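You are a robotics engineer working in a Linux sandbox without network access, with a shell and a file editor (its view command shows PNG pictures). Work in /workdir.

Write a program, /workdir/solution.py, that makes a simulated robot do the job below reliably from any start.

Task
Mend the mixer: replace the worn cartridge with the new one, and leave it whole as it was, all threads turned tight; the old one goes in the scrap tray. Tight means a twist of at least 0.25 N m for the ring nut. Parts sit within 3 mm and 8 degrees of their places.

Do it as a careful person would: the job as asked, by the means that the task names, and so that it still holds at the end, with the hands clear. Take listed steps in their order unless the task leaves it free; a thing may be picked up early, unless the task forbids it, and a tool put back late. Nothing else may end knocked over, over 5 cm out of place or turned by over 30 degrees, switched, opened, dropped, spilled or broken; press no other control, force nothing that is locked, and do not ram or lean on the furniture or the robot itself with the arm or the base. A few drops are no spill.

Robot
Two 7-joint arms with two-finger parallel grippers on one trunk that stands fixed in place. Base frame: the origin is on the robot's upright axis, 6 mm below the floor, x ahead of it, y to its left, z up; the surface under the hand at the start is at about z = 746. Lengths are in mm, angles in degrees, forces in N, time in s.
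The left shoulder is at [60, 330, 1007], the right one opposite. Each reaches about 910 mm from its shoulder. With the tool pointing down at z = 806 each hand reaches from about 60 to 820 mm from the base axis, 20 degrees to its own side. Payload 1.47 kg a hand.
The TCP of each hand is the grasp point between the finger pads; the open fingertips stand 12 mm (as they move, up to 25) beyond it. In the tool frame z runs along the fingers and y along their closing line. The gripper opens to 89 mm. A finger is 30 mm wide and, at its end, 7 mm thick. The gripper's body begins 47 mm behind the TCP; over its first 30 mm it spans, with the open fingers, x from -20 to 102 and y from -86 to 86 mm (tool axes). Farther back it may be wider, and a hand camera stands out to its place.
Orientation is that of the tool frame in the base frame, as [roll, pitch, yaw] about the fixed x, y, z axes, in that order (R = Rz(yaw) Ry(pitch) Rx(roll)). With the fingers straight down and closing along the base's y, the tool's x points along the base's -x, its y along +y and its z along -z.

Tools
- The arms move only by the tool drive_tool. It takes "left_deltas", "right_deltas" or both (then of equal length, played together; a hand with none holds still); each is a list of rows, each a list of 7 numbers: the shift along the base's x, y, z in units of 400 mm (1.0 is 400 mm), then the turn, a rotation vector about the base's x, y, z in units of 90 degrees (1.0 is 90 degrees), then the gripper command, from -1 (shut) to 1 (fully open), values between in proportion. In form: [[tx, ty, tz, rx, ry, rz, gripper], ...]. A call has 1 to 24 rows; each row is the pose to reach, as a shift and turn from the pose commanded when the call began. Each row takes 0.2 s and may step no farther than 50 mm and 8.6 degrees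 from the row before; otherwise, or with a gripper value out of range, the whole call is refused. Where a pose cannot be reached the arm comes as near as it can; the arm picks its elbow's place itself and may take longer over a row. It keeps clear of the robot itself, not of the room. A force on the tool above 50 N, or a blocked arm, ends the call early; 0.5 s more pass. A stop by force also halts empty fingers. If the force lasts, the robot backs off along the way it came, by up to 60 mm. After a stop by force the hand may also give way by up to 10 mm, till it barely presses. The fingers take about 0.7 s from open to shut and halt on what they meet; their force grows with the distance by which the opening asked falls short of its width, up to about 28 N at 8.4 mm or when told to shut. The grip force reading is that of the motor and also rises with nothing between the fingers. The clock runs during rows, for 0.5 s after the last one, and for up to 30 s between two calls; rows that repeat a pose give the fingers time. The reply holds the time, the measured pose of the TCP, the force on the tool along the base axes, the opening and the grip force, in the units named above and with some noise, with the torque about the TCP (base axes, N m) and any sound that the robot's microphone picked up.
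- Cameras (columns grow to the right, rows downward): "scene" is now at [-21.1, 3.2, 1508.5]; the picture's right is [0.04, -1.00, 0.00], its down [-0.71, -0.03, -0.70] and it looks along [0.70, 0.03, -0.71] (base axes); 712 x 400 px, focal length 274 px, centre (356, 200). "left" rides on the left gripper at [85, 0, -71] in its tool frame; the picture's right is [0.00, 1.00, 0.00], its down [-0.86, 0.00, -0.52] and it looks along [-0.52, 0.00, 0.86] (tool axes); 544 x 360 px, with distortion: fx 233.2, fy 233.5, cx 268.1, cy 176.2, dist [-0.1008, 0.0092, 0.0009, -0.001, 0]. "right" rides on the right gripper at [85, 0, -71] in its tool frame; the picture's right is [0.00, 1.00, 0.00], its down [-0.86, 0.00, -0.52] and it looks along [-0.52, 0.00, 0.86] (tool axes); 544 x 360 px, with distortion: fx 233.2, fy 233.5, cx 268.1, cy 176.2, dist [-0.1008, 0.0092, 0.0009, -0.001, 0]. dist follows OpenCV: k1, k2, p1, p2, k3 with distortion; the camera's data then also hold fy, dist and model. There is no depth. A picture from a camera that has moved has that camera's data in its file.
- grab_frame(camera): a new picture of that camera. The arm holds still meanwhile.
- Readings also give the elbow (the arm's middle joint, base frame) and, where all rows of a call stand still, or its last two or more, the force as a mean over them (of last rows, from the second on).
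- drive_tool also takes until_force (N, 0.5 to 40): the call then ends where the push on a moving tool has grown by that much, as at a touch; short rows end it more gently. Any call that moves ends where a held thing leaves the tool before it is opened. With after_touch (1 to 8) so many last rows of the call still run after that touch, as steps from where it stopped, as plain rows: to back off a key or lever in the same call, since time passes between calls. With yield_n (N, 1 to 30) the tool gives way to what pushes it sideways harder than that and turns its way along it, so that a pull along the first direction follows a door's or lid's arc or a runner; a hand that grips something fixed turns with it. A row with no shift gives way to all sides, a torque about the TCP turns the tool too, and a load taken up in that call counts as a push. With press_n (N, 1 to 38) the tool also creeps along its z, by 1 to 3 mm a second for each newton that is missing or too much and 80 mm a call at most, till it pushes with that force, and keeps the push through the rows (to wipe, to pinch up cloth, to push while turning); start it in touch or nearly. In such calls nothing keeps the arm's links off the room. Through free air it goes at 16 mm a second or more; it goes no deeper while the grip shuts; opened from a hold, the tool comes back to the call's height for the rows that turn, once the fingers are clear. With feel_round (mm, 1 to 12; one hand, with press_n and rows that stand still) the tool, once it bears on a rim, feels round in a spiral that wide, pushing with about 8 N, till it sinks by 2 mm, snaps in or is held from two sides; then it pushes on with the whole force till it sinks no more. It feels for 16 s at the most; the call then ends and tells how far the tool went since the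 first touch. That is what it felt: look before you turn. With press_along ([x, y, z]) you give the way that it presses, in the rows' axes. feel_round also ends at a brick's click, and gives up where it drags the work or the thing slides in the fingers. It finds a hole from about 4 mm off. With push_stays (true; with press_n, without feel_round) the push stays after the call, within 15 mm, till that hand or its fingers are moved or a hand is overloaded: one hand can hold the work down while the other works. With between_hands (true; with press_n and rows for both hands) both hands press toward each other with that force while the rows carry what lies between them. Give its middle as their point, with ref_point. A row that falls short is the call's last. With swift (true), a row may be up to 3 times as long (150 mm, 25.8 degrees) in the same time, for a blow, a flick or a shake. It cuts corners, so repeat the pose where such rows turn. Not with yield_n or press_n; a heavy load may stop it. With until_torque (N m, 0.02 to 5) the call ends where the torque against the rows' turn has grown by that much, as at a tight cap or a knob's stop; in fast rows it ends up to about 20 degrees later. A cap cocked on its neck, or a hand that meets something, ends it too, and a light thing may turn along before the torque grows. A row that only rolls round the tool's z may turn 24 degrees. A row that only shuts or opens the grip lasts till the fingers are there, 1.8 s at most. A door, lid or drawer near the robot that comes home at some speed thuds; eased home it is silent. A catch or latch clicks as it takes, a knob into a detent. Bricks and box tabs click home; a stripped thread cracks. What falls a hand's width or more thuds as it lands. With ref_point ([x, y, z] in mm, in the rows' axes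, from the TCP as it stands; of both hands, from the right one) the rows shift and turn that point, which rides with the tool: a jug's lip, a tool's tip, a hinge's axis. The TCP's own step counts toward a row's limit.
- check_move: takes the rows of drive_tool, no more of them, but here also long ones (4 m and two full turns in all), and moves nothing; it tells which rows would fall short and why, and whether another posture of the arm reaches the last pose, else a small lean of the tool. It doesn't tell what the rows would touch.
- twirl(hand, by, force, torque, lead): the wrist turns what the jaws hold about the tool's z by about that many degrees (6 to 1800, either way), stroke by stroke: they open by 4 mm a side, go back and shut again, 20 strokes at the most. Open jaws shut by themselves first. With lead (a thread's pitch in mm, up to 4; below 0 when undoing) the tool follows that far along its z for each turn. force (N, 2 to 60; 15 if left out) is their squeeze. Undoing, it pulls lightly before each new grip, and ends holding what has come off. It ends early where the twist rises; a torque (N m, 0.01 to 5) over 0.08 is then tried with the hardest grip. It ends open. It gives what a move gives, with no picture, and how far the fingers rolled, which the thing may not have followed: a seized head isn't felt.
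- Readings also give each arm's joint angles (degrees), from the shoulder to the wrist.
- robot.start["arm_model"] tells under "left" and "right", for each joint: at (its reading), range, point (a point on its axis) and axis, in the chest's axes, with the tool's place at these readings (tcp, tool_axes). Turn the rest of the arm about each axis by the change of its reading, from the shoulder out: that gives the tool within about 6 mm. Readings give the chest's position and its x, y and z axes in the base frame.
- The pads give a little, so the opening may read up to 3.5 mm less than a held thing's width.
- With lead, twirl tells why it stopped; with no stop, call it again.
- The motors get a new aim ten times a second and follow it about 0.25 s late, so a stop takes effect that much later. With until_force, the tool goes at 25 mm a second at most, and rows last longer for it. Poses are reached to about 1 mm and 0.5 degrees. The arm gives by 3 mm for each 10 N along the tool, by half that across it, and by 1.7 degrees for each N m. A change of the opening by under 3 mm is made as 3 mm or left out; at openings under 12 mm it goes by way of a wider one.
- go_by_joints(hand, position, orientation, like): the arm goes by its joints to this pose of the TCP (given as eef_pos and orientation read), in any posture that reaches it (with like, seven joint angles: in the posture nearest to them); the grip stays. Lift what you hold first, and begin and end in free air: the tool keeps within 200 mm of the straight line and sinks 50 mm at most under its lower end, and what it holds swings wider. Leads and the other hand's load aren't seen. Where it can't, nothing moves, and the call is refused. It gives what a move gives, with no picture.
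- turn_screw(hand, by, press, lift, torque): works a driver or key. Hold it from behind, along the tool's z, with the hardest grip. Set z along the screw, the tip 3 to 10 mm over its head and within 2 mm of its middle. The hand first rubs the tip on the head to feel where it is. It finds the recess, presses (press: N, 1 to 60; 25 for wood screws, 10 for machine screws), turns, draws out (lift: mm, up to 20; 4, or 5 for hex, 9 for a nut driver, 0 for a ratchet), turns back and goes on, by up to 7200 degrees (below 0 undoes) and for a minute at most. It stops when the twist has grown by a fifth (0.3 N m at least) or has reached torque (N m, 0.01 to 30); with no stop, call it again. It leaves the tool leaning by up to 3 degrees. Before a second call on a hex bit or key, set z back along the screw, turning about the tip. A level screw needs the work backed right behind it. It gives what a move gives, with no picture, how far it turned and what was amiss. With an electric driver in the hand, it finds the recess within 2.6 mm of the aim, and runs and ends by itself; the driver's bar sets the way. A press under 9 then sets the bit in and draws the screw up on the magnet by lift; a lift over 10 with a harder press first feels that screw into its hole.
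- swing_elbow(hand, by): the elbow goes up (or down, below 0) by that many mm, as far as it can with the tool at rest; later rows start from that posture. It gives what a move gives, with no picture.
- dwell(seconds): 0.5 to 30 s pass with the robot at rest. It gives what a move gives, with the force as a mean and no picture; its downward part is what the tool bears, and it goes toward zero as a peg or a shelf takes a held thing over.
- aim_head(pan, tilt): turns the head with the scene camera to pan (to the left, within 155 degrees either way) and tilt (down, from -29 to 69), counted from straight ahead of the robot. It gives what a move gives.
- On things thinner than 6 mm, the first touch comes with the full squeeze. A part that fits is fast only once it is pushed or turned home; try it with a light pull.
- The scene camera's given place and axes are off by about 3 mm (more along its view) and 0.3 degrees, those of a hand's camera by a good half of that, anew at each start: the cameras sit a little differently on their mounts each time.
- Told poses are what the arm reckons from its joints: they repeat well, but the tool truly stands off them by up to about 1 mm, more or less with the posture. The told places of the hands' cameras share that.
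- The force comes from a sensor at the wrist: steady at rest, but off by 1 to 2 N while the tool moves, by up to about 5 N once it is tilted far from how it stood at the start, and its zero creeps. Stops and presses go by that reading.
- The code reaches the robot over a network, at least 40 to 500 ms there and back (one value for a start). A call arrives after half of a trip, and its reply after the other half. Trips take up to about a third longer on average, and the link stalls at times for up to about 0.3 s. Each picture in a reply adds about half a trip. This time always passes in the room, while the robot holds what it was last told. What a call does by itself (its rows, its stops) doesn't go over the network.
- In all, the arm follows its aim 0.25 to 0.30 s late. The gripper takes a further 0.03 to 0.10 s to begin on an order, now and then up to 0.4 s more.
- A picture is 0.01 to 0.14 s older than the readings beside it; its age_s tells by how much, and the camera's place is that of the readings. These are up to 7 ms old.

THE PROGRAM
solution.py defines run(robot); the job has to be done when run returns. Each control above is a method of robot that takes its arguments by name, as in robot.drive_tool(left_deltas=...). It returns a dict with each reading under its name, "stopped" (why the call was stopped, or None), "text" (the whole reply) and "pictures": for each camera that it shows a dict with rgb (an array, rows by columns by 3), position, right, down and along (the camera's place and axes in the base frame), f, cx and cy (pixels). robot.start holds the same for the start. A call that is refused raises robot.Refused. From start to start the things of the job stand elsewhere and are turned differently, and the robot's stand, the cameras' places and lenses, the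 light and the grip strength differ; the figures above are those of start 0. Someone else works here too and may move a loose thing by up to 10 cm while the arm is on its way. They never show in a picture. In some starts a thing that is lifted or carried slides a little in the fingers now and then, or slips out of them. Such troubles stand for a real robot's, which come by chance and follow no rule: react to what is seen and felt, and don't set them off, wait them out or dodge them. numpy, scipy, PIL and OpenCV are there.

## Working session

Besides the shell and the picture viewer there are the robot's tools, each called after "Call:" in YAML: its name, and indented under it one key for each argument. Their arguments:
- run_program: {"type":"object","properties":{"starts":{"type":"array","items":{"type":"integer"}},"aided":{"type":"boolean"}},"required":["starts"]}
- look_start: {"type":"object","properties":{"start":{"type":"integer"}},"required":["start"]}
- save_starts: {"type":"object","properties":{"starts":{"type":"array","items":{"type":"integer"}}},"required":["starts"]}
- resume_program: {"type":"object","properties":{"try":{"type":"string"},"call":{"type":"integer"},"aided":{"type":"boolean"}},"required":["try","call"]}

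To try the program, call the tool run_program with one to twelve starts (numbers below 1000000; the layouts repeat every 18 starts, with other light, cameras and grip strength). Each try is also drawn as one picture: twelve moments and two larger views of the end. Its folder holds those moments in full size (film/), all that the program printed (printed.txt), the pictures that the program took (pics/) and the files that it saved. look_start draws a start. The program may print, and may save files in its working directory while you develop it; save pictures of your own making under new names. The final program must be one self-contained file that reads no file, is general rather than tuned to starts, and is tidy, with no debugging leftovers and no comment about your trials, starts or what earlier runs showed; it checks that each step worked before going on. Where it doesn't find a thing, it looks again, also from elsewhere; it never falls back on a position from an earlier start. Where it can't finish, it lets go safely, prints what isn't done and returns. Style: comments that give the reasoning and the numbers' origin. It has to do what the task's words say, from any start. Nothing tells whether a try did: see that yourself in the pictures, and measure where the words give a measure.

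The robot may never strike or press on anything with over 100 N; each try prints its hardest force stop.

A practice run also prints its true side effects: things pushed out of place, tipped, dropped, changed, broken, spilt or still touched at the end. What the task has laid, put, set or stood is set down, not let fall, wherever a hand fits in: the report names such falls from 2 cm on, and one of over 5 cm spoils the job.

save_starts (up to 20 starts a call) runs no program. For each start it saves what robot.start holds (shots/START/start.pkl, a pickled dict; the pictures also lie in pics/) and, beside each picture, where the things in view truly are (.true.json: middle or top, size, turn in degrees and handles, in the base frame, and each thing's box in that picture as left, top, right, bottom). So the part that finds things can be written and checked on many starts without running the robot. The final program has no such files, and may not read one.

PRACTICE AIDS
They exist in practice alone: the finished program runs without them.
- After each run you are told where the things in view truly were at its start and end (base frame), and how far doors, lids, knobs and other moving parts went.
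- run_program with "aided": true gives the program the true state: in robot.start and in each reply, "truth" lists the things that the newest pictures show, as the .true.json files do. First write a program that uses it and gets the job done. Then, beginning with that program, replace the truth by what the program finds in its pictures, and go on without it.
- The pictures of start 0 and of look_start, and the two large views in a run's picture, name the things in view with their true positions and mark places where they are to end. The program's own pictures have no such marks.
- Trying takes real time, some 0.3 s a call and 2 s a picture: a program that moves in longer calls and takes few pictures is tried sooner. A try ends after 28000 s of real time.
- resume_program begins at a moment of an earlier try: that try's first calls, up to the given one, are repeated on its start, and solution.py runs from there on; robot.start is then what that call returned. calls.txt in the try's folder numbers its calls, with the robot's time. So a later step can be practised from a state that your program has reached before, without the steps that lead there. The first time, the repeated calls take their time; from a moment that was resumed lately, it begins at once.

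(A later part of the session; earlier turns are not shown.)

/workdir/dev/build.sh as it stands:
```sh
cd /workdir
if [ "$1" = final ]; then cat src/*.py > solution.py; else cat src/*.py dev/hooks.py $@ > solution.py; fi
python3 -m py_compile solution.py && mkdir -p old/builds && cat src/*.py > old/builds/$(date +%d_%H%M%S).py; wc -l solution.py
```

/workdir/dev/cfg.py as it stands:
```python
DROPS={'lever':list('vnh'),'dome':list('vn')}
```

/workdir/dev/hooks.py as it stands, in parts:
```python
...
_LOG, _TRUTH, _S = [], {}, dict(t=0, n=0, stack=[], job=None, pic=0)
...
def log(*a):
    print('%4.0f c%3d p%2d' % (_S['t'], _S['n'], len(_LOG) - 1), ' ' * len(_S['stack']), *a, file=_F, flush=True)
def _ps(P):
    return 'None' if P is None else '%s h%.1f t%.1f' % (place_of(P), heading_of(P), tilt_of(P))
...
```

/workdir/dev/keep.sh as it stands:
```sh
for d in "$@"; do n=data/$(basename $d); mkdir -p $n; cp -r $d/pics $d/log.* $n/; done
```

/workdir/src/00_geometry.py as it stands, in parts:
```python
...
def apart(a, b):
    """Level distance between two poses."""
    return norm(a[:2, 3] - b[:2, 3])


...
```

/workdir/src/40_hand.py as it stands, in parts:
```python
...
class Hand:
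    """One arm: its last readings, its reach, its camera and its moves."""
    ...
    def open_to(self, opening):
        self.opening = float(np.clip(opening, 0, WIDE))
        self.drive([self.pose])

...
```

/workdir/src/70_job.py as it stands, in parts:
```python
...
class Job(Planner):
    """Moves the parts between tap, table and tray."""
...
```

```bash
cd /workdir; for d in data/0{27,28,31,34,40,43,60,61}_*; do grep -H -A1 "left the tool" $d/log.txt 2>/dev/null | grep -v "^--" | sed 's/data.//; s/.log.txt//; s/ the commanded.*//; s/(.* hand): the held.*//' | tr -s ' ' | paste - - | cut -c1-150; done | awk '{$1=$1};1' | sed 's/[0-9]*_start[0-9]*- *[0-9]* c *[0-9]* p *[0-9]*//' ; ls -d data/0{27,28,31,34,40,43,60,61}_* | wc -l
```

```text
027_start149: 175 c 73 p12 said: heard: thud | stopped in row 10  set_down stop ring RAISED Lost()
027_start149: 445 c172 p28 said: heard: thud | stopped in row 9  put_on ring nut RAISED Lost()
028_start148: 640 c230 p34 said: stopped in row 4  strain -1 True n9 gone 1.5 peak 23.8 side 3.7
028_start148: 660 c242 p37 said: heard: thud | stopped in row 15  put_on lever RAISED Lost()
028_start150: 772 c276 p41 said: heard: thud | stopped in row 9  put_on lever RAISED Lost()
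028_start152: 330 c 94 p14 said: stopped in row 6  take_off ring nut RAISED Lost()
028_start155: 656 c232 p34 said: stopped in row 4  strain -1 True n8 gone 2.0 peak 22.9 side 3.9
031_start174: 504 c223 p35 said: stopped in row 5  put_on ring nut RAISED Lost()
031_start174: 644 c263 p43 said: heard: thud | stopped in row 10  put_on stop ring RAISED Lost()
031_start176: 295 c 86 p14 said: heard: thud | stopped in row 24  set_down ring nut RAISED Lost()
031_start176: 497 c200 p34 said: stopped in row 7  put_on ring nut RAISED Lost()
031_start178: 168 c 76 p12 said: heard: thud | stopped in row 13  set_down stop ring RAISED Lost()
031_start179: 633 c245 p39 said: stopped in row 3  strain -1 True n6 gone 1.6 peak 16.4 side 3.7
034_start198: 409 c156 p21 said: stopped in row 4  set_down worn cartridge RAISED Lost()
034_start201: 462 c198 p28 said: stopped in row 7  put_on ring nut RAISED Lost()
034_start204: 671 c264 p37 said: stopped in row 4  strain -1 True n9 gone 2.4 peak 26.8 side 4.2
034_start205: 198 c 81 p12 said: heard: thud | stopped in row 19  set_down stop ring RAISED Lost()
034_start205: 704 c287 p43 said: heard: thud | stopped in row 10  put_on lever RAISED Lost()
034_start205: 781 c310 p49 said: stopped in row 6  put_on lever RAISED Lost()
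034_start205: 854 c331 p55 said: stopped in row 6  put_on lever RAISED Lost()
034_start205: 928 c354 p61 said: stopped in row 5  put_on lever RAISED Lost()
034_start208: 663 c275 p36 said: stopped in row 5  put_on lever RAISED Lost()
040_start212: 447 c170 p24 said: heard: thud | stopped in row 14  slide_on new cartridge RAISED Lost()
040_start217: 196 c 81 p13 said: stopped in row 6  sink RAISED Lost()
040_start217: 610 c248 p36 said: stopped in row 3  strain -1 True n7 gone 0.9 peak 19.4 side 3.9
040_start217: 632 c264 p39 said: heard: thud | stopped in row 16  slide_on lever RAISED Lost()
040_start218: 206 c 78 p12 said: stopped in row 20  set_down stop ring RAISED Lost()
040_start218: 624 c245 p35 said: stopped in row 4  strain -1 True n9 gone 1.6 peak 25.5 side 4.4
040_start219: 566 c230 p32 said: heard: thud | stopped in row 14  slide_on stop ring RAISED Lost()
040_start220: 117 c 38 p 8 said: stopped in row 4  set_down lever RAISED Lost()
040_start220: 776 c290 p50 said: stopped in row 1  press_home dome True
040_start221: 655 c246 p33 said: stopped in row 4  strain -1 True n8 gone 1.3 peak 23.9 side 3.5
043_start222: 343 c 99 p14 said: heard: thud | stopped in row 15  set_down ring nut RAISED Lost()
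043_start226: 677 c254 p34 said: stopped in row 4  strain -1 True n8 gone 1.0 peak 21.8 side 4.0
043_start230: 677 c262 p37 said: stopped in row 1  press_home dome True
043_start231: 412 c144 p20 said: heard: thud | stopped in row 24  slide_on new cartridge RAISED Lost()
060_start315: 174 c 55 p10 said: stopped in row 21  set_down dome RAISED Lost()
060_start315: 176 c 57 p10 said: stopped in row 3  sightings dome 0.68:586,64,739:t0 (6s cpu)
060_start315: 494 c180 p26 said: heard: thud | stopped in row 15  slide_on ring nut RAISED Lost()
060_start317: 140 c 40 p 8 said: stopped in row 17  set_down lever RAISED Lost()
060_start317: 816 c257 p35 said: stopped in row 3  strain -1 True n7 gone 1.9 peak 20.1 side 4.6
060_start322: 649 c240 p33 said: stopped in row 5  strain -1 True n10 gone 1.7 peak 28.6 side 5.5
061_start326: 318 c 87 p14 said: stopped in row 4  set_down ring nut RAISED Lost()
061_start332: 707 c264 p37 said: stopped in row 1  press_home dome True
061_start333: 216 c 81 p12 said: heard: thud | stopped in row 17  set_down stop ring RAISED Lost()
061_start333: 427 c151 p22 said: heard: thud | stopped in row 21  slide_on new cartridge RAISED Lost()
80
```

```bash
cd /workdir; pkill -f reg.py; cat > dev/drops2.py <<'E'

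# ================= random drops in any carrying row (dev only)
import random, os
random.seed(os.urandom(8))
_drive = Hand.drive
def _dr(self, poses, **options):
    top = _S['stack'][-1] if _S['stack'] else ''
    if self.load and len(poses) > 3 and not top.startswith(('strain', 'push_in', 'hand_over')) and 'press_n' not in options and _S.get('left', 0) > 0:
        _S['left'] -= len(poses) * (0.3 if options else 1)
        if _S['left'] <= 0:
            k = random.randint(1, len(poses) - 2); part = self.load
            if not _drive(self, poses[:k], **options): return False
            self.opening = self.width + random.uniform(4, 8)
            try: _drive(self, poses[k:k + 2])
            except Lost: pass
            part.pose, self.load = self.pose @ inv(part.grip), None
            log('DROPPED', top, _ps(part.pose), 'from tap %.0f' % apart(part.pose, part.home))
            self.open_to(self.opening)
            raise Lost
    return _drive(self, poses, **options)
Hand.drive = _dr
_bring = Job.bring
def _b(self, part, goal):
    _S['left'] = random.uniform(0.1, ROWS) if random.random() < CHANCE[goal] else 0
    return _bring(self, part, goal)
Job.bring = _b
E
echo "ROWS, CHANCE = 26, dict(table=0.9, tray=0.9, tap=0.0)
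_mend_bring = Job.bring
def _b2(self, part, goal):
    if goal == 'tap': raise Trouble('all off')
    return _mend_bring(self, part, goal)
Job.bring = _b2" > dev/cfg.py; sh dev/build.sh dev/drops2.py dev/cfg.py
```

```text
1789 solution.py
```

Call:
run_program:
  starts: [335,336,337,338,339,340,341,342,343,344,345,346]
  aided: true

```text
start 335: the program ran to its end; ended at 727 s after 255 calls; force stops 0; side effects: none; picture: runs/064_start335/film.png
truly, at the start (base frame, mm): new cartridge middle [576.0, 206.0, 768.0], turned 123.0 degrees; dome cover middle [703.0, 304.0, 834.0], turned -84.0 degrees; tap lever middle [673.0, 300.0, 867.0], turned -84.0 degrees; scrap top [546.0, 56.0, 735.0], turned -102.0 degrees; scrap tray middle [546.0, 56.0, 745.0], turned -102.0 degrees
truly, at the end (base frame, mm): new cartridge middle [576.0, 206.0, 768.0], turned 123.0 degrees; hot stop ring middle [750.0, 243.0, 742.0], turned -13.0 degrees; ring nut middle [477.0, 258.0, 739.0], turned 96.0 degrees; dome cover middle [513.0, 366.0, 750.0], turned -86.0 degrees; tap lever middle [628.0, 447.0, 746.0], turned -82.0 degrees; worn cartridge middle [545.0, 58.0, 772.0], turned -148.0 degrees; scrap top [545.0, 56.0, 735.0], turned -102.0 degrees
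Stopped: all off. Not done: new cartridge to the tap; ring nut to the tap; stop ring to the tap; dome to the tap; lever to the tap.

start 336: the program ran to its end; ended at 638 s after 203 calls; force stops 0; side effects: none; picture: runs/064_start336/film.png
truly, at the start (base frame, mm): new cartridge middle [745.0, -64.0, 779.0], turned 55.0 degrees; dome cover middle [678.0, 74.0, 844.0], turned -90.0 degrees; tap lever middle [648.0, 74.0, 877.0], turned -90.0 degrees; scrap top [666.0, -233.0, 747.0], turned -169.0 degrees
truly, at the end (base frame, mm): 
Stopped: all off. Not done: new cartridge to the tap; ring nut to the tap; stop ring to the tap; dome to the tap; lever to the tap.

start 337: the program ran to its end; ended at 634 s after 206 calls; force stops 0; side effects: none; picture: runs/064_start337/film.png
truly, at the start (base frame, mm): new cartridge middle [793.0, 91.0, 777.0], turned 104.0 degrees; dome cover middle [706.0, 196.0, 841.0], turned -86.0 degrees; tap lever middle [676.0, 194.0, 875.0], turned -86.0 degrees; scrap top [624.0, 30.0, 745.0], turned 108.0 degrees
truly, at the end (base frame, mm): new cartridge middle [793.0, 91.0, 777.0], turned 104.0 degrees; hot stop ring middle [492.0, 421.0, 745.0], turned -56.0 degrees; ring nut middle [577.0, 305.0, 748.0], turned -84.0 degrees; dome cover middle [473.0, 238.0, 759.0], turned -11.0 degrees; tap lever middle [737.0, 355.0, 755.0], turned 99.0 degrees; worn cartridge middle [622.0, 31.0, 781.0], turned -114.0 degrees; scrap top [624.0, 30.0, 745.0], turned 108.0 degrees
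Stopped: all off. Not done: new cartridge to the tap; ring nut to the tap; stop ring to the tap; dome to the tap; lever to the tap.

start 338: the program ran to its end; ended at 515 s after 150 calls; force stops 0; side effects: mx dome on the floor; picture: runs/064_start338/film.png
truly, at the start (base frame, mm): new cartridge middle [652.0, -27.0, 766.0], turned 163.0 degrees; dome cover middle [719.0, 103.0, 826.0], turned -83.0 degrees; tap lever middle [691.0, 100.0, 857.0], turned -83.0 degrees; scrap top [889.0, -163.0, 735.0], turned -110.0 degrees
truly, at the end (base frame, mm): new cartridge middle [652.0, -27.0, 766.0], turned 163.0 degrees; hot stop ring middle [719.0, 103.0, 832.0], turned -83.0 degrees; ring nut middle [719.0, 103.0, 822.0], turned -83.0 degrees; tap lever middle [691.0, 227.0, 745.0], turned 172.0 degrees; worn cartridge middle [718.0, 103.0, 824.0], turned -83.0 degrees; scrap top [889.0, -163.0, 735.0], turned -110.0 degrees
Stopped: the dome is not to be found. Not done: dome to the table; stop ring to the table; ring nut to the table; worn cartridge to the tray; new cartridge to the tap; ring nut to the tap; stop ring to the tap; dome to the tap; lever to the tap.

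start 339: the program ran to its end; ended at 779 s after 255 calls; force stops 0; side effects: none; picture: runs/064_start339/film.png
truly, at the start (base frame, mm): new cartridge middle [540.0, 200.0, 777.0], turned -164.0 degrees; dome cover middle [686.0, 278.0, 840.0], turned -84.0 degrees; tap lever middle [657.0, 275.0, 873.0], turned -84.0 degrees; scrap top [602.0, -56.0, 745.0], turned -59.0 degrees; scrap tray middle [602.0, -56.0, 755.0], turned -59.0 degrees
truly, at the end (base frame, mm): 
Stopped: all off. Not done: new cartridge to the tap; ring nut to the tap; stop ring to the tap; dome to the tap; lever to the tap.

start 340: the program ran to its end; ended at 572 s after 209 calls; force stops 0; side effects: none; picture: runs/064_start340/film.png
truly, at the start (base frame, mm): new cartridge middle [719.0, 37.0, 768.0], turned -21.0 degrees; dome cover middle [699.0, 164.0, 829.0], turned -93.0 degrees; tap lever middle [671.0, 166.0, 860.0], turned -93.0 degrees; scrap top [571.0, -50.0, 738.0], turned 136.0 degrees; scrap tray middle [571.0, -50.0, 747.0], turned 136.0 degrees
truly, at the end (base frame, mm): 
Stopped: all off. Not done: new cartridge to the tap; ring nut to the tap; stop ring to the tap; dome to the tap; lever to the tap.

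start 341: the program ran to its end; ended at 619 s after 202 calls; force stops 8, the hardest at 64 N; side effects: mx worn was dropped, not set down; picture: runs/064_start341/film.png
truly, at the start (base frame, mm): new cartridge middle [648.0, -88.0, 786.0], turned 77.0 degrees; dome cover middle [686.0, 119.0, 852.0], turned -88.0 degrees; tap lever middle [655.0, 118.0, 886.0], turned -88.0 degrees; scrap top [788.0, -75.0, 752.0], turned -97.0 degrees
truly, at the end (base frame, mm): 
Stopped: the right arm is held up: stopped in row 3 (right hand): the force on the tool passed its limit at 63 N (the readings are from after the stop); the commanded pose is now the measured one. Not done: worn cartridge to the tray; new cartridge to the tap; ring nut to the tap; stop ring to the tap; dome to the tap; lever to the tap.

start 342: the program ran to its end; ended at 502 s after 171 calls; force stops 0; side effects: none; picture: runs/064_start342/film.png
truly, at the start (base frame, mm): new cartridge middle [689.0, -25.0, 781.0], turned 138.0 degrees; dome cover middle [703.0, 111.0, 842.0], turned -91.0 degrees; tap lever middle [673.0, 112.0, 874.0], turned -91.0 degrees; scrap top [674.0, -177.0, 749.0], turned -114.0 degrees; scrap tray middle [674.0, -177.0, 759.0], turned -114.0 degrees
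truly, at the end (base frame, mm): new cartridge middle [689.0, -25.0, 781.0], turned 138.0 degrees; hot stop ring middle [577.0, 24.0, 749.0], turned -89.0 degrees; ring nut middle [581.0, 186.0, 753.0], turned -85.0 degrees; dome cover middle [445.0, -44.0, 763.0], turned -41.0 degrees; tap lever middle [647.0, 283.0, 760.0], turned -167.0 degrees; worn cartridge middle [675.0, -176.0, 784.0], turned -115.0 degrees; scrap top [674.0, -177.0, 749.0], turned -114.0 degrees
Stopped: all off. Not done: new cartridge to the tap; ring nut to the tap; stop ring to the tap; dome to the tap; lever to the tap.

start 343: the program ran to its end; ended at 689 s after 239 calls; force stops 0; side effects: none; picture: runs/064_start343/film.png
truly, at the start (base frame, mm): new cartridge middle [722.0, -26.0, 779.0], turned 88.0 degrees; dome cover middle [680.0, 137.0, 844.0], turned -88.0 degrees; tap lever middle [649.0, 136.0, 878.0], turned -88.0 degrees; scrap top [611.0, -83.0, 746.0], turned -5.0 degrees; scrap tray middle [611.0, -83.0, 756.0], turned -5.0 degrees
truly, at the end (base frame, mm): new cartridge middle [722.0, -26.0, 779.0], turned 88.0 degrees; hot stop ring middle [586.0, 192.0, 746.0], turned -84.0 degrees; ring nut middle [521.0, 42.0, 750.0], turned -86.0 degrees; dome cover middle [676.0, 293.0, 760.0], turned 93.0 degrees; tap lever middle [582.0, 493.0, 757.0], turned -130.0 degrees; worn cartridge middle [612.0, -81.0, 783.0], turned -111.0 degrees; scrap top [611.0, -83.0, 746.0], turned -5.0 degrees
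Stopped: all off. Not done: new cartridge to the tap; ring nut to the tap; stop ring to the tap; dome to the tap; lever to the tap.

start 344: the program ran to its end; ended at 543 s after 210 calls; force stops 0; side effects: mx worn was dropped, not set down; picture: runs/064_start344/film.png
truly, at the start (base frame, mm): new cartridge middle [693.0, 118.0, 770.0], turned -87.0 degrees; dome cover middle [690.0, 208.0, 830.0], turned -92.0 degrees; tap lever middle [661.0, 209.0, 862.0], turned -92.0 degrees; scrap top [568.0, 48.0, 740.0], turned -85.0 degrees; scrap tray middle [568.0, 48.0, 749.0], turned -85.0 degrees
truly, at the end (base frame, mm): new cartridge middle [693.0, 118.0, 770.0], turned -87.0 degrees; hot stop ring middle [502.0, 192.0, 739.0], turned -94.0 degrees; ring nut middle [646.0, 455.0, 743.0], turned 95.0 degrees; dome cover middle [529.0, 296.0, 753.0], turned -92.0 degrees; tap lever middle [648.0, 357.0, 750.0], turned -92.0 degrees; worn cartridge middle [567.0, 48.0, 774.0], turned -99.0 degrees; scrap top [568.0, 48.0, 740.0], turned -85.0 degrees
Stopped: all off. Not done: new cartridge to the tap; ring nut to the tap; stop ring to the tap; dome to the tap; lever to the tap.

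start 345: the program ran to its end; ended at 599 s after 218 calls; force stops 0; side effects: none; picture: runs/064_start345/film.png
truly, at the start (base frame, mm): new cartridge middle [642.0, -207.0, 768.0], turned -112.0 degrees; dome cover middle [710.0, 128.0, 831.0], turned -88.0 degrees; tap lever middle [680.0, 127.0, 864.0], turned -88.0 degrees; scrap top [806.0, -190.0, 736.0], turned -76.0 degrees
truly, at the end (base frame, mm): new cartridge middle [642.0, -207.0, 768.0], turned -112.0 degrees; hot stop ring middle [625.0, 170.0, 736.0], turned -90.0 degrees; ring nut middle [558.0, 180.0, 739.0], turned 128.0 degrees; dome cover middle [574.0, 21.0, 749.0], turned -176.0 degrees; tap lever middle [635.0, 280.0, 746.0], turned -87.0 degrees; worn cartridge middle [807.0, -188.0, 772.0], turned -135.0 degrees; scrap top [806.0, -190.0, 736.0], turned -76.0 degrees
Stopped: all off. Not done: new cartridge to the tap; ring nut to the tap; stop ring to the tap; dome to the tap; lever to the tap.

start 346: the program ran to its end; ended at 586 s after 212 calls; force stops 0; side effects: none; picture: runs/064_start346/film.png
truly, at the start (base frame, mm): new cartridge middle [657.0, -19.0, 770.0], turned -110.0 degrees; dome cover middle [717.0, 88.0, 832.0], turned -92.0 degrees; tap lever middle [688.0, 90.0, 864.0], turned -92.0 degrees; scrap top [584.0, -162.0, 739.0], turned 55.0 degrees; scrap tray middle [584.0, -162.0, 748.0], turned 55.0 degrees
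truly, at the end (base frame, mm): new cartridge middle [661.0, -11.0, 770.0], turned -104.0 degrees; hot stop ring middle [606.0, 210.0, 739.0], turned 73.0 degrees; ring nut middle [689.0, 99.0, 809.0], turned -117.0 degrees; dome cover middle [554.0, -1.0, 753.0], turned -92.0 degrees; tap lever middle [642.0, 241.0, 750.0], turned -92.0 degrees; worn cartridge middle [586.0, -163.0, 757.0], turned 159.0 degrees; scrap top [584.0, -162.0, 739.0], turned 55.0 degrees
Stopped: all off. Not done: new cartridge to the tap; ring nut to the tap; stop ring to the tap; dome to the tap; lever to the tap.
```

```bash
cd /workdir; N=1 python3 dev/brief.py 064 >/dev/null; grep -n "DROPPED" runs/064_start341/log.txt | cut -c1-150; awk '/DROPPED/{n=NR} {l[NR]=$0} END{for(i=n;i<=NR;i++)print l[i]}' runs/064_start341/log.txt | cut -c1-190 | head -60
```

```text
11: 146 c 38 p 8     DROPPED set_down lever [676.8 275.8 788.8] h-178.5 t0.2 from tap 156
26: 235 c 64 p12     DROPPED set_down dome [547.5  12.6 911.7] h-178.2 t0.1 from tap 176
42: 307 c 92 p18     DROPPED set_down stop ring [585.3  43.6 912.2] h-178.3 t0.1 from tap 127
61: 451 c125 p22     DROPPED set_down ring nut [568.4 168.9 913.2] h-119.5 t0.8 from tap 128
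76: 515 c160 p26      DROPPED set_down worn cartridge [503.2 120.3 875.7] h-178.3 t0.3 from tap 183
 515 c160 p26      DROPPED set_down worn cartridge [503.2 120.3 875.7] h-178.3 t0.3 from tap 183
 516 c161 p26     set_down worn cartridge RAISED Lost()
 516 c161 p26    rearrange worn cartridge RAISED Lost()
 516 c161 p26   advance worn cartridge RAISED Lost()
 524 c166 p28    sightings worn cartridge 0.62:547,119,746:t0 (16s cpu)
 554 c171 p30     sightings worn cartridge 0.57:546,119,746:t0 
 554 c171 p30    confirm worn cartridge True 
 554 c171 p30   find worn cartridge None m0.57 [546.6 119.6 746.2] h-11.9 t0.0  (20s cpu)
 554 c171 p30    plan worn cartridge right cost 119 side 170 lean 15 -> [791.1 -70.9 749.7] h-157.0 t0.0 
 576 c177 p31     check worn cartridge True m0.64 [547.3 118.7 746.2] h166.3 t0.0  
 576 c177 p31    pick_up worn cartridge False 
 576 c177 p31   advance worn cartridge False 
 576 c177 p31    plan worn cartridge right cost 122 side -170 lean 20 -> [791.1 -70.9 749.7] h-172.0 t0.0 
 584 c180 p32     check worn cartridge True m0.44 [546.6 119.2 746.2] h170.9 t0.0  
 590 c182 p32     sink False 
 590 c183 p33     check worn cartridge True m0.45 [546.4 118.9 746.2] h170.8 t0.0  
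 597 c189 p33     grasp worn cartridge True dw 6.4 F 27.8 
 597 c189 p33    pick_up worn cartridge True 
 598 c190 p33       said: stopped in row 4 (right hand): the force on the tool passed its limit at 59 N (the readings are from after the stop); the commanded pose is now the measured one
 600 c191 p33       said: stopped in row 3 (right hand): the force on the tool passed its limit at 62 N (the readings are from after the stop); the commanded pose is now the measured one
 601 c192 p33       said: stopped in row 3 (right hand): the force on the tool passed its limit at 58 N (the readings are from after the stop); the commanded pose is now the measured one
 602 c193 p33       said: stopped in row 3 (right hand): the force on the tool passed its limit at 63 N (the readings are from after the stop); the commanded pose is now the measured one
 602 c193 p33    set_down worn cartridge RAISED Trouble('the right arm is held up: stopped in row 3 (right hand): the force on the tool passed its limit at 63 N (the readings are from after 
 602 c193 p33   advance worn cartridge RAISED Trouble('the right arm is held up: stopped in row 3 (right hand): the force on the tool passed its limit at 63 N (the readings are from after th
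 602 c193 p33  bring worn cartridge RAISED Trouble('the right arm is held up: stopped in row 3 (right hand): the force on the tool passed its limit at 63 N (the readings are from after the s
 602 c193 p33   plan worn cartridge right cost 35 side -170 lean 20 -> [484.  120.  746.2] h-178.3 t0.0 
 604 c194 p33      said: stopped in row 3 (right hand): the force on the tool passed its limit at 62 N (the readings are from after the stop); the commanded pose is now the measured one
 605 c195 p33      said: stopped in row 3 (right hand): the force on the tool passed its limit at 64 N (the readings are from after the stop); the commanded pose is now the measured one
 606 c196 p33      said: stopped in row 3 (right hand): the force on the tool passed its limit at 58 N (the readings are from after the stop); the commanded pose is now the measured one
 608 c197 p33      said: stopped in row 3 (right hand): the force on the tool passed its limit at 58 N (the readings are from after the stop); the commanded pose is now the measured one
 608 c197 p33   set_down worn cartridge RAISED Trouble('the right arm is held up: stopped in row 3 (right hand): the force on the tool passed its limit at 58 N (the readings are from after t
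 608 c197 p33  rearrange worn cartridge RAISED Trouble('the right arm is held up: stopped in row 3 (right hand): the force on the tool passed its limit at 58 N (the readings are from after t
 619 c202 p33  END cpu 205
```

View /workdir/runs/064_start341/film.png

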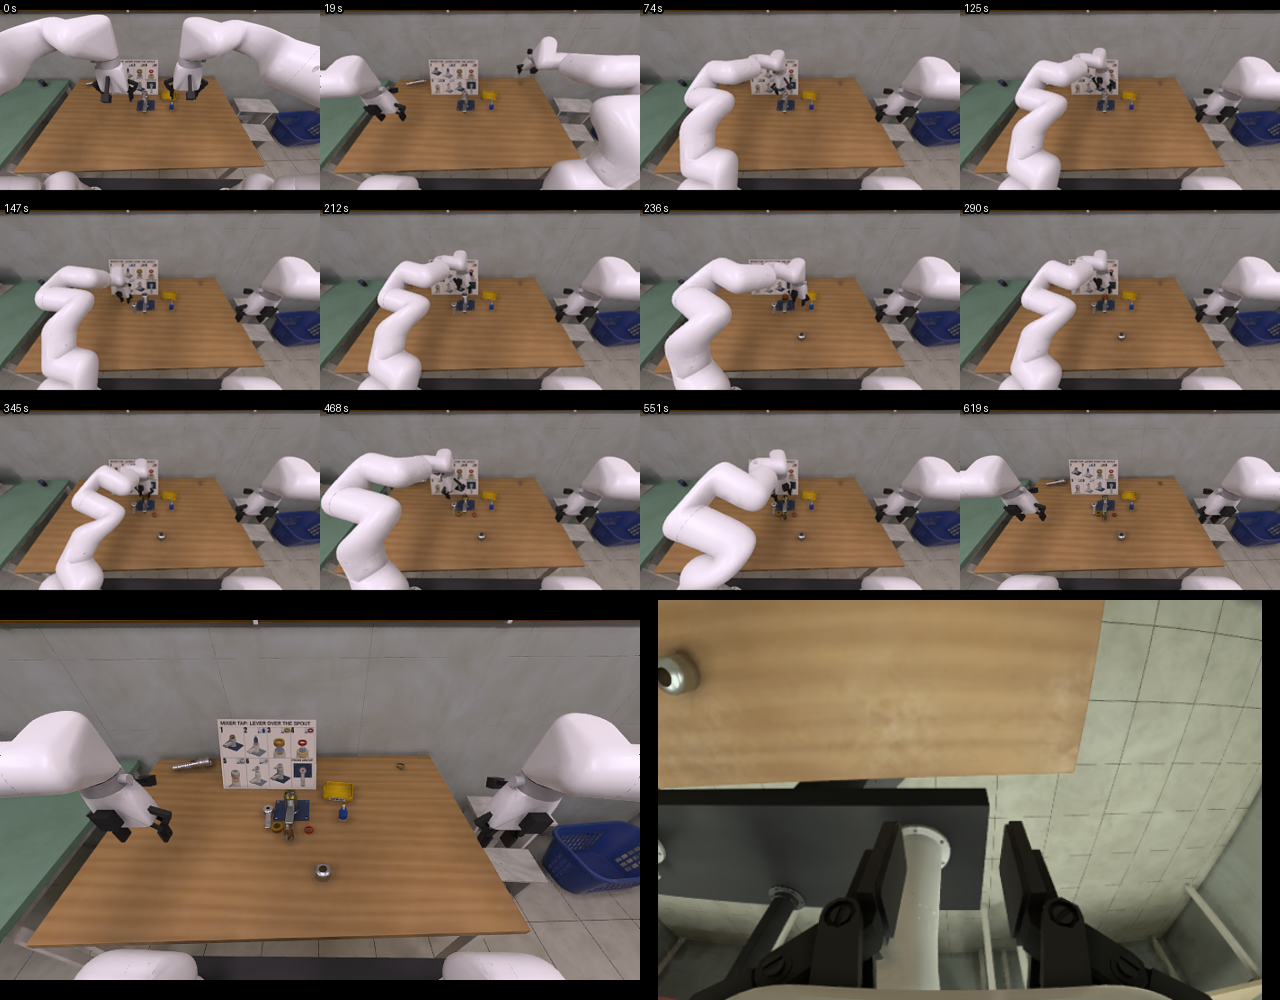

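```bash
cd /workdir; grep -n "effort(" src/*.py; for s in 335 336 337 339 340 342 343 345 346; do echo == $s; grep -E "DROPPED |find .* None|push_out|hand_over [a-z]* *[a-z]* None|take_off .*False|said: stopped.*limit|grasp .*False" runs/064_start$s/log.txt | cut -c1-140 | tr -s ' ' | sed 's/DROPPED set_down/DROP/; s/ None//; s/(.*cpu)//' ; done | head -130
```

```text
src/60_plan.py:64:    def effort(self, hand, tool, opening, reliefs, rise=60):
src/60_plan.py:97:            starts = [(cost + self.effort(hand, pose @ grip, *start) + 15 * (hand is not self.fitter), hand, grip)
src/60_plan.py:104:                    move = Move(first + cost + self.effort(hand, target @ grip, *end), hand, grip, target)
src/60_plan.py:117:            effort = self.effort(hand, tool, WIDE, reliefs)
src/60_plan.py:147:                    effort = max(self.effort(hand, stop, 0, reliefs) for stop in stops)
src/70_job.py:168:        if self.effort(hand, target @ part.grip, part.span, self.reliefs(part)) == math.inf:
== 335
 140 c 37 p 8 DROP lever [655.5 453.7 759.5] h-173.5 t0.1 from tap 158
 191 c 48 p12 find lever m0.78 [658.3 450.2 733.4] h-172.1 t0.0 ERR [ 1.2 -0.9 2. ] yaw -0.1 truetilt 0 
 218 c 61 p12 DROPPED take_off dome [703.4 302.8 871.7] h-173.6 t0.1 from tap 1
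 251 c 72 p16 find dome m0.64 [703. 302.6 817.8] h-173.6 t0.0 ERR [ 0. -1.4 0.8] yaw 1.4 truetilt 0 
 304 c101 p18 DROP stop ring [645.4 292.2 896.9] h-173.6 t0.3 from tap 58
 326 c112 p22 find stop ring m0.81 [749.7 242.2 739.1] h-173.6 t0.0 ERR [-0.3 -0.8 1.2] yaw -70.6 truetilt 180 
 474 c136 p22 DROP ring nut [478.1 257.8 759.4] h-173.6 t0.1 from tap 229
 499 c147 p26 find ring nut m0.91 [476.7 257. 732.8] h-173.6 t0.0 ERR [-0.3 -1. 1.3] yaw -179.6 truetilt 0 
 532 c172 p26 DROP worn cartridge [629.4 189. 861. ] h177.7 t0.1 from tap 135
 575 c183 p30 find worn cartridge m0.58 [649.8 116.7 751.2] h-93.3 t89.9 ERR [-0.6 -1.4 2.8] yaw -91.3 truetilt 90 
 638 c210 p34 hand_over worn cartridge 
== 336
 198 c 62 p10 DROP dome [618.8 20.7 905.4] h180.0 t0.1 from tap 80
 236 c 74 p14 find dome m0.69 [ 470. -142. 779.3] h180.0 t180.0 
 274 c 91 p14 DROP stop ring [561.3 -8. 905.3] h180.0 t0.0 from tap 143
 301 c102 p18 find stop ring m0.89 [543.8 -35. 743.4] h180.0 t0.0 
 442 c125 p18 DROP ring nut [595.5 124.6 906.1] h-98.5 t0.8 from tap 97
 475 c137 p22 find ring nut m0.60 [ 617.3 -221.6 766.6] h11.1 t90.0 
 535 c166 p23 DROPPED sink [480.4 77.2 750.2] h-180.0 t0.2 from tap 198
 576 c177 p27 find worn cartridge m0.67 [482.5 76.4 742.2] h-176.2 t0.0 
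== 337
 135 c 40 p 8 DROP lever [681.4 308.9 906. ] h-176.5 t0.1 from tap 116
 188 c 51 p12 find lever m0.71 [708.1 349.3 742.9] h9.6 t0.0 ERR [-0.4 -0.8 2.3] yaw 0.6 truetilt 0 
 220 c 64 p12 DROP dome [593.9 266.7 904.1] h-176.4 t0.2 from tap 133
 248 c 75 p16 find dome m0.75 [474. 238.7 779.1] h-176.4 t180.0 ERR [1. 0.7 2.4] yaw -75.4 truetilt 180 
 274 c 90 p16 DROP stop ring [606.8 258.5 905.2] h-177.0 t0.0 from tap 118
 296 c101 p20 find stop ring m0.78 [492.2 420.2 744.5] h-177.0 t0.0 ERR [ 0.2 -0.8 3.5] yaw -31.0 truetilt 180 
 428 c123 p20 DROPPED take_off ring nut [706.6 195.2 879.8] h-16.1 t0.5 from tap 0
 465 c135 p24 find ring nut m0.66 [706.8 195.5 835.1] h-16.1 t0.0 ERR [ 0.8 -0.5 1.5] yaw -2.1 truetilt 0 
 548 c176 p27 DROPPED sink [623.4 31.2 770.1] h167.5 t0.0 from tap 184
 593 c187 p31 find worn cartridge m0.70 [625.8 32.9 746.1] h153.9 t0.0 ERR [ 0.6 -0.5 0.9] yaw 0.9 truetilt 0 
== 339
 135 c 41 p 8 DROP lever [645.4 410.2 901. ] h-174.5 t0.0 from tap 138
 245 c 61 p16 find lever m0.51 [524.2 365.4 765.1] h-79.2 t96.3 ERR [3.6 2. 1.5] yaw 86.8 truetilt 90 
 276 c 77 p16 DROPPED take_off dome [688.3 278.2 858.6] h-174.4 t0.4 from tap 1
 310 c 88 p20 find dome m0.60 [687.4 278.7 823. ] h54.0 t0.6 ERR [ 1.2 0.6 -0.4] yaw -131.0 truetilt 0 
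 380 c121 p22 DROP stop ring [643.5 125.1 843.4] h-175.0 t0.0 from tap 159
 428 c141 p30 find stop ring m0.89 [667.4 126.1 741.8] h-175.0 t0.0 
 564 c165 p30 DROP ring nut [650.5 226.8 901.6] h-47.6 t1.3 from tap 63
 594 c176 p34 find ring nut m0.96 [595. 160.7 740. ] h-47.6 t0.0 
 633 c201 p34 DROP worn cartridge [668.3 204.8 867.5] h177.6 t0.2 from tap 76
 688 c212 p38 find worn cartridge m0.66 [740.9 165.8 757.8] h148.4 t90.0 
== 340
 128 c 42 p 8 DROP lever [681. 295.4 887.9] h176.4 t0.0 from tap 133
 179 c 53 p12 find lever m0.63 [783.1 285.9 756.5] h-0.2 t180.0 ERR [-0.3 -0.1 -3.2] yaw 179.8 truetilt 177 
 213 c 71 p12 DROP dome [681.8 279.4 888.2] h176.7 t0.4 from tap 117
 261 c 88 p18 find dome m0.66 [751.2 598.4 767.6] h176.7 t180.0 
 285 c103 p18 DROP stop ring [679. 290.5 887.8] h176.4 t0.1 from tap 129
 307 c114 p22 find stop ring m0.76 [691.4 268.2 733.8] h176.4 t0.0 
 426 c138 p22 DROP ring nut [582. 254.9 889.2] h-169.0 t0.1 from tap 150
 451 c149 p26 find ring nut m0.67 [630.7 206.3 752.3] h-169.0 t180.0 
 492 c175 p27 DROPPED sink [574. -50.3 766.1] h151.1 t0.1 from tap 248
 532 c186 p31 find worn cartridge m0.59 [574.7 -50.6 736.6] h162.7 t0.0 
== 342
 141 c 42 p 8 DROP lever [669.2 261.7 768.8] h178.9 t0.1 from tap 154
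 192 c 53 p12 find lever m0.80 [654. 254.5 744.1] h102.3 t0.0 ERR [ 0.9 -0.8 -1.8] yaw -0.7 truetilt 0 
 223 c 69 p12 DROP dome [565.4 11.9 901.9] h178.6 t0.1 from tap 170
 251 c 80 p16 find dome m0.82 [445.4 -44.1 778.9] h178.6 t180.0 ERR [ 0.4 -0.1 -1.5] yaw -50.4 truetilt 180 
 273 c 94 p16 DROP stop ring [571.5 28. 883.3] h178.8 t0.1 from tap 156
 295 c105 p20 find stop ring m0.92 [577.5 24.4 744.1] h178.8 t0.0 ERR [ 0.5 0.4 -1. ] yaw -2.2 truetilt 0 
 426 c128 p20 DROP ring nut [555.5 207.1 786.7] h179.1 t0.2 from tap 176
 448 c139 p24 find ring nut m0.92 [581.1 186.3 744.1] h179.1 t0.0 ERR [ 0.1 0.3 -1.6] yaw -5.9 truetilt 0 
== 343
 126 c 37 p 8 DROP lever [670.7 251.5 907.7] h-178.1 t0.1 from tap 115
 177 c 48 p12 find lever m0.74 [605.3 473.3 742.6] h139.3 t0.0 ERR [ 0.9 -0.4 0.3] yaw -0.7 truetilt 0 
 208 c 61 p12 DROP dome [677.4 254.6 907.1] h-178.0 t0.1 from tap 118
 239 c 72 p16 find dome m0.81 [675.7 293.2 780.4] h-178.0 t180.0 ERR [-0.3 0.2 2.3] yaw 179.0 truetilt 180 
 262 c 85 p16 DROP stop ring [561.8 220. 908.4] h-178.2 t0.2 from tap 145
 284 c 96 p20 find stop ring m0.86 [585.9 192.5 744.2] h-178.2 t0.0 ERR [-0.1 0.5 2.3] yaw -4.2 truetilt 0 
 452 c144 p22 DROP worn cartridge [640.6 5.6 872.1] h168.7 t0.7 from tap 137
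 504 c158 p26 find worn cartridge m0.54 [662.7 18.4 761.5] h109.6 t90.0 ERR [-0.3 -0.1 2.1] yaw -89.4 truetilt 90 
 565 c184 p30 hand_over worn cartridge 
 648 c219 p39 find worn cartridge m0.58 [469.5 143. 744.2] h-171.9 t0.0 ERR [ 0.1 -0.2 1.7] yaw 1.1 truetilt 0 
== 345
 150 c 45 p 9 DROPPED sink [664.2 280.9 728.6] h-178.2 t0.1 from tap 160
 201 c 56 p13 find lever m0.80 [665.5 281.6 730.9] h-177.1 t0.0 ERR [ 1.4 0.2 -0.6] yaw -0.1 truetilt 0 
 232 c 71 p13 DROPPED take_off dome [710.4 128.7 855.7] h-178.1 t0.1 from tap 1
 262 c 82 p17 find dome m0.70 [710. 128.7 814.1] h-90.0 t1.6 ERR [ 0. 0.2 -1. ] yaw 87.0 truetilt 0 
 317 c112 p19 DROP stop ring [594.3 178.6 892.2] h-178.2 t0.1 from tap 127
 338 c123 p23 find stop ring m0.91 [624.7 169.7 730.9] h-178.2 t0.0 ERR [-0.3 -0.3 -1. ] yaw 1.8 truetilt 0 
 456 c146 p23 DROP ring nut [539.8 186.7 892.8] h-163.2 t0.3 from tap 181
 478 c157 p27 find ring nut m0.89 [558.1 180.2 730.9] h-163.2 t0.0 ERR [ 0.1 0.2 -0.6] yaw 158.8 truetilt 0 
 512 c182 p27 DROP worn cartridge [511.1 98. 857.7] h-178.2 t0.2 from tap 202
 550 c193 p31 find worn cartridge m0.70 [542.8 99.7 729.3] h163.5 t0.0 ERR [ 0.5 0.1 -2.6] yaw 0.5 truetilt 0 
== 346
 189 c 78 p12 DROP stop ring [583.3 147.4 891.9] h177.6 t0.1 from tap 146
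 212 c 89 p16 find stop ring m0.91 [605.8 209.4 734.9] h177.6 t0.0 ERR [-0.2 -0.6 -0.2] yaw -165.4 truetilt 0 
 360 c112 p16 DROP ring nut [614.5 98.8 891.3] h-102.1 t0.6 from tap 103
 395 c127 p22 find ring nut m0.53 [ 622.8 -112.7 755.4] h52.3 t89.0 
 428 c150 p22 DROP worn cartridge [619.9 -95.4 858.2] h164.5 t0.8 from tap 207
 477 c161 p26 find worn cartridge m0.62 [657.6 -64.2 751.3] h106.9 t90.0 ERR [-0.1 0.1 -0.3] yaw -90.1 truetilt 90 
```

```bash
cd /workdir; for s in 336 346; do grep -A8 "DROPPED set_down ring nut" runs/064_start$s/log.txt | grep -E "sightings|confirm" | cut -c1-170; done; cd dev; cat t18.py; python3 t18.py 'ring nut' 064_start336:19,20,21,22 064_start346:17,18,21,22
```

```text
 454 c131 p20    sightings ring nut 0.61:601,-217,766:t89 0.44:582,90,758:t180 
 475 c137 p22     sightings ring nut 0.60:617,-221,766:t89 
 475 c137 p22    confirm ring nut True 
 370 c118 p18    sightings ring nut  (4s cpu)
 380 c122 p20    sightings ring nut 0.47:592,-93,757:t89 0.40:751,108,749:t180 0.40:751,108,734:t0 
 395 c127 p22     sightings ring nut 0.53:622,-112,755:t88 
 395 c127 p22    confirm ring nut True 
from lib import *
# raw + overlay at the pose logged next: NAME run:k,k ...
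A,B=[],[]
for a in sys.argv[2:]:
    d,ks=a.split(':'); L=session(runs(d)[0])
    for k in map(int,ks.split(',')):
        e=L[k]; T=things(L)[sys.argv[1]]; v=view(e)
        j=k+1
        while j<len(L)-1 and L[j]['tag']==e['tag'] and 'confirm' in e['tag']: j+=1
        n=L[min(j,len(L)-1)]; P=np.array(n['poses'][T.name])
        if e['load']==T.name: P=v.tool@inv(np.array(e['grip']))
        t=seen_truth(e,T.name)
        c=np.array(t['centre']) if t else moved(P,T.tall/2*UP)
        q=v.project(c); h=max(T.radius*1.6,np.ptp(T.shape.points,axis=0).max()*0.7)*233/norm(c-v.eye)*float(os.environ.get('Z',1.0))
        kw=dict(box=np.array((q[0]-h,q[1]-h,q[0]+h,q[1]+h)),sc=300/(2*h),label=f'{d[-3:]} {k} {t and t.get("tilt")}')
        A+=[draw(v,[],**kw)]; B+=[draw(v,[(T.shape,P)],**kw)]
ims=[]
for i in range(0,len(A),5): ims+=(A[i:i+5]+[A[0]*0]*5)[:5]+(B[i:i+5]+[A[0]*0]*5)[:5]
sheet(ims,5)
```

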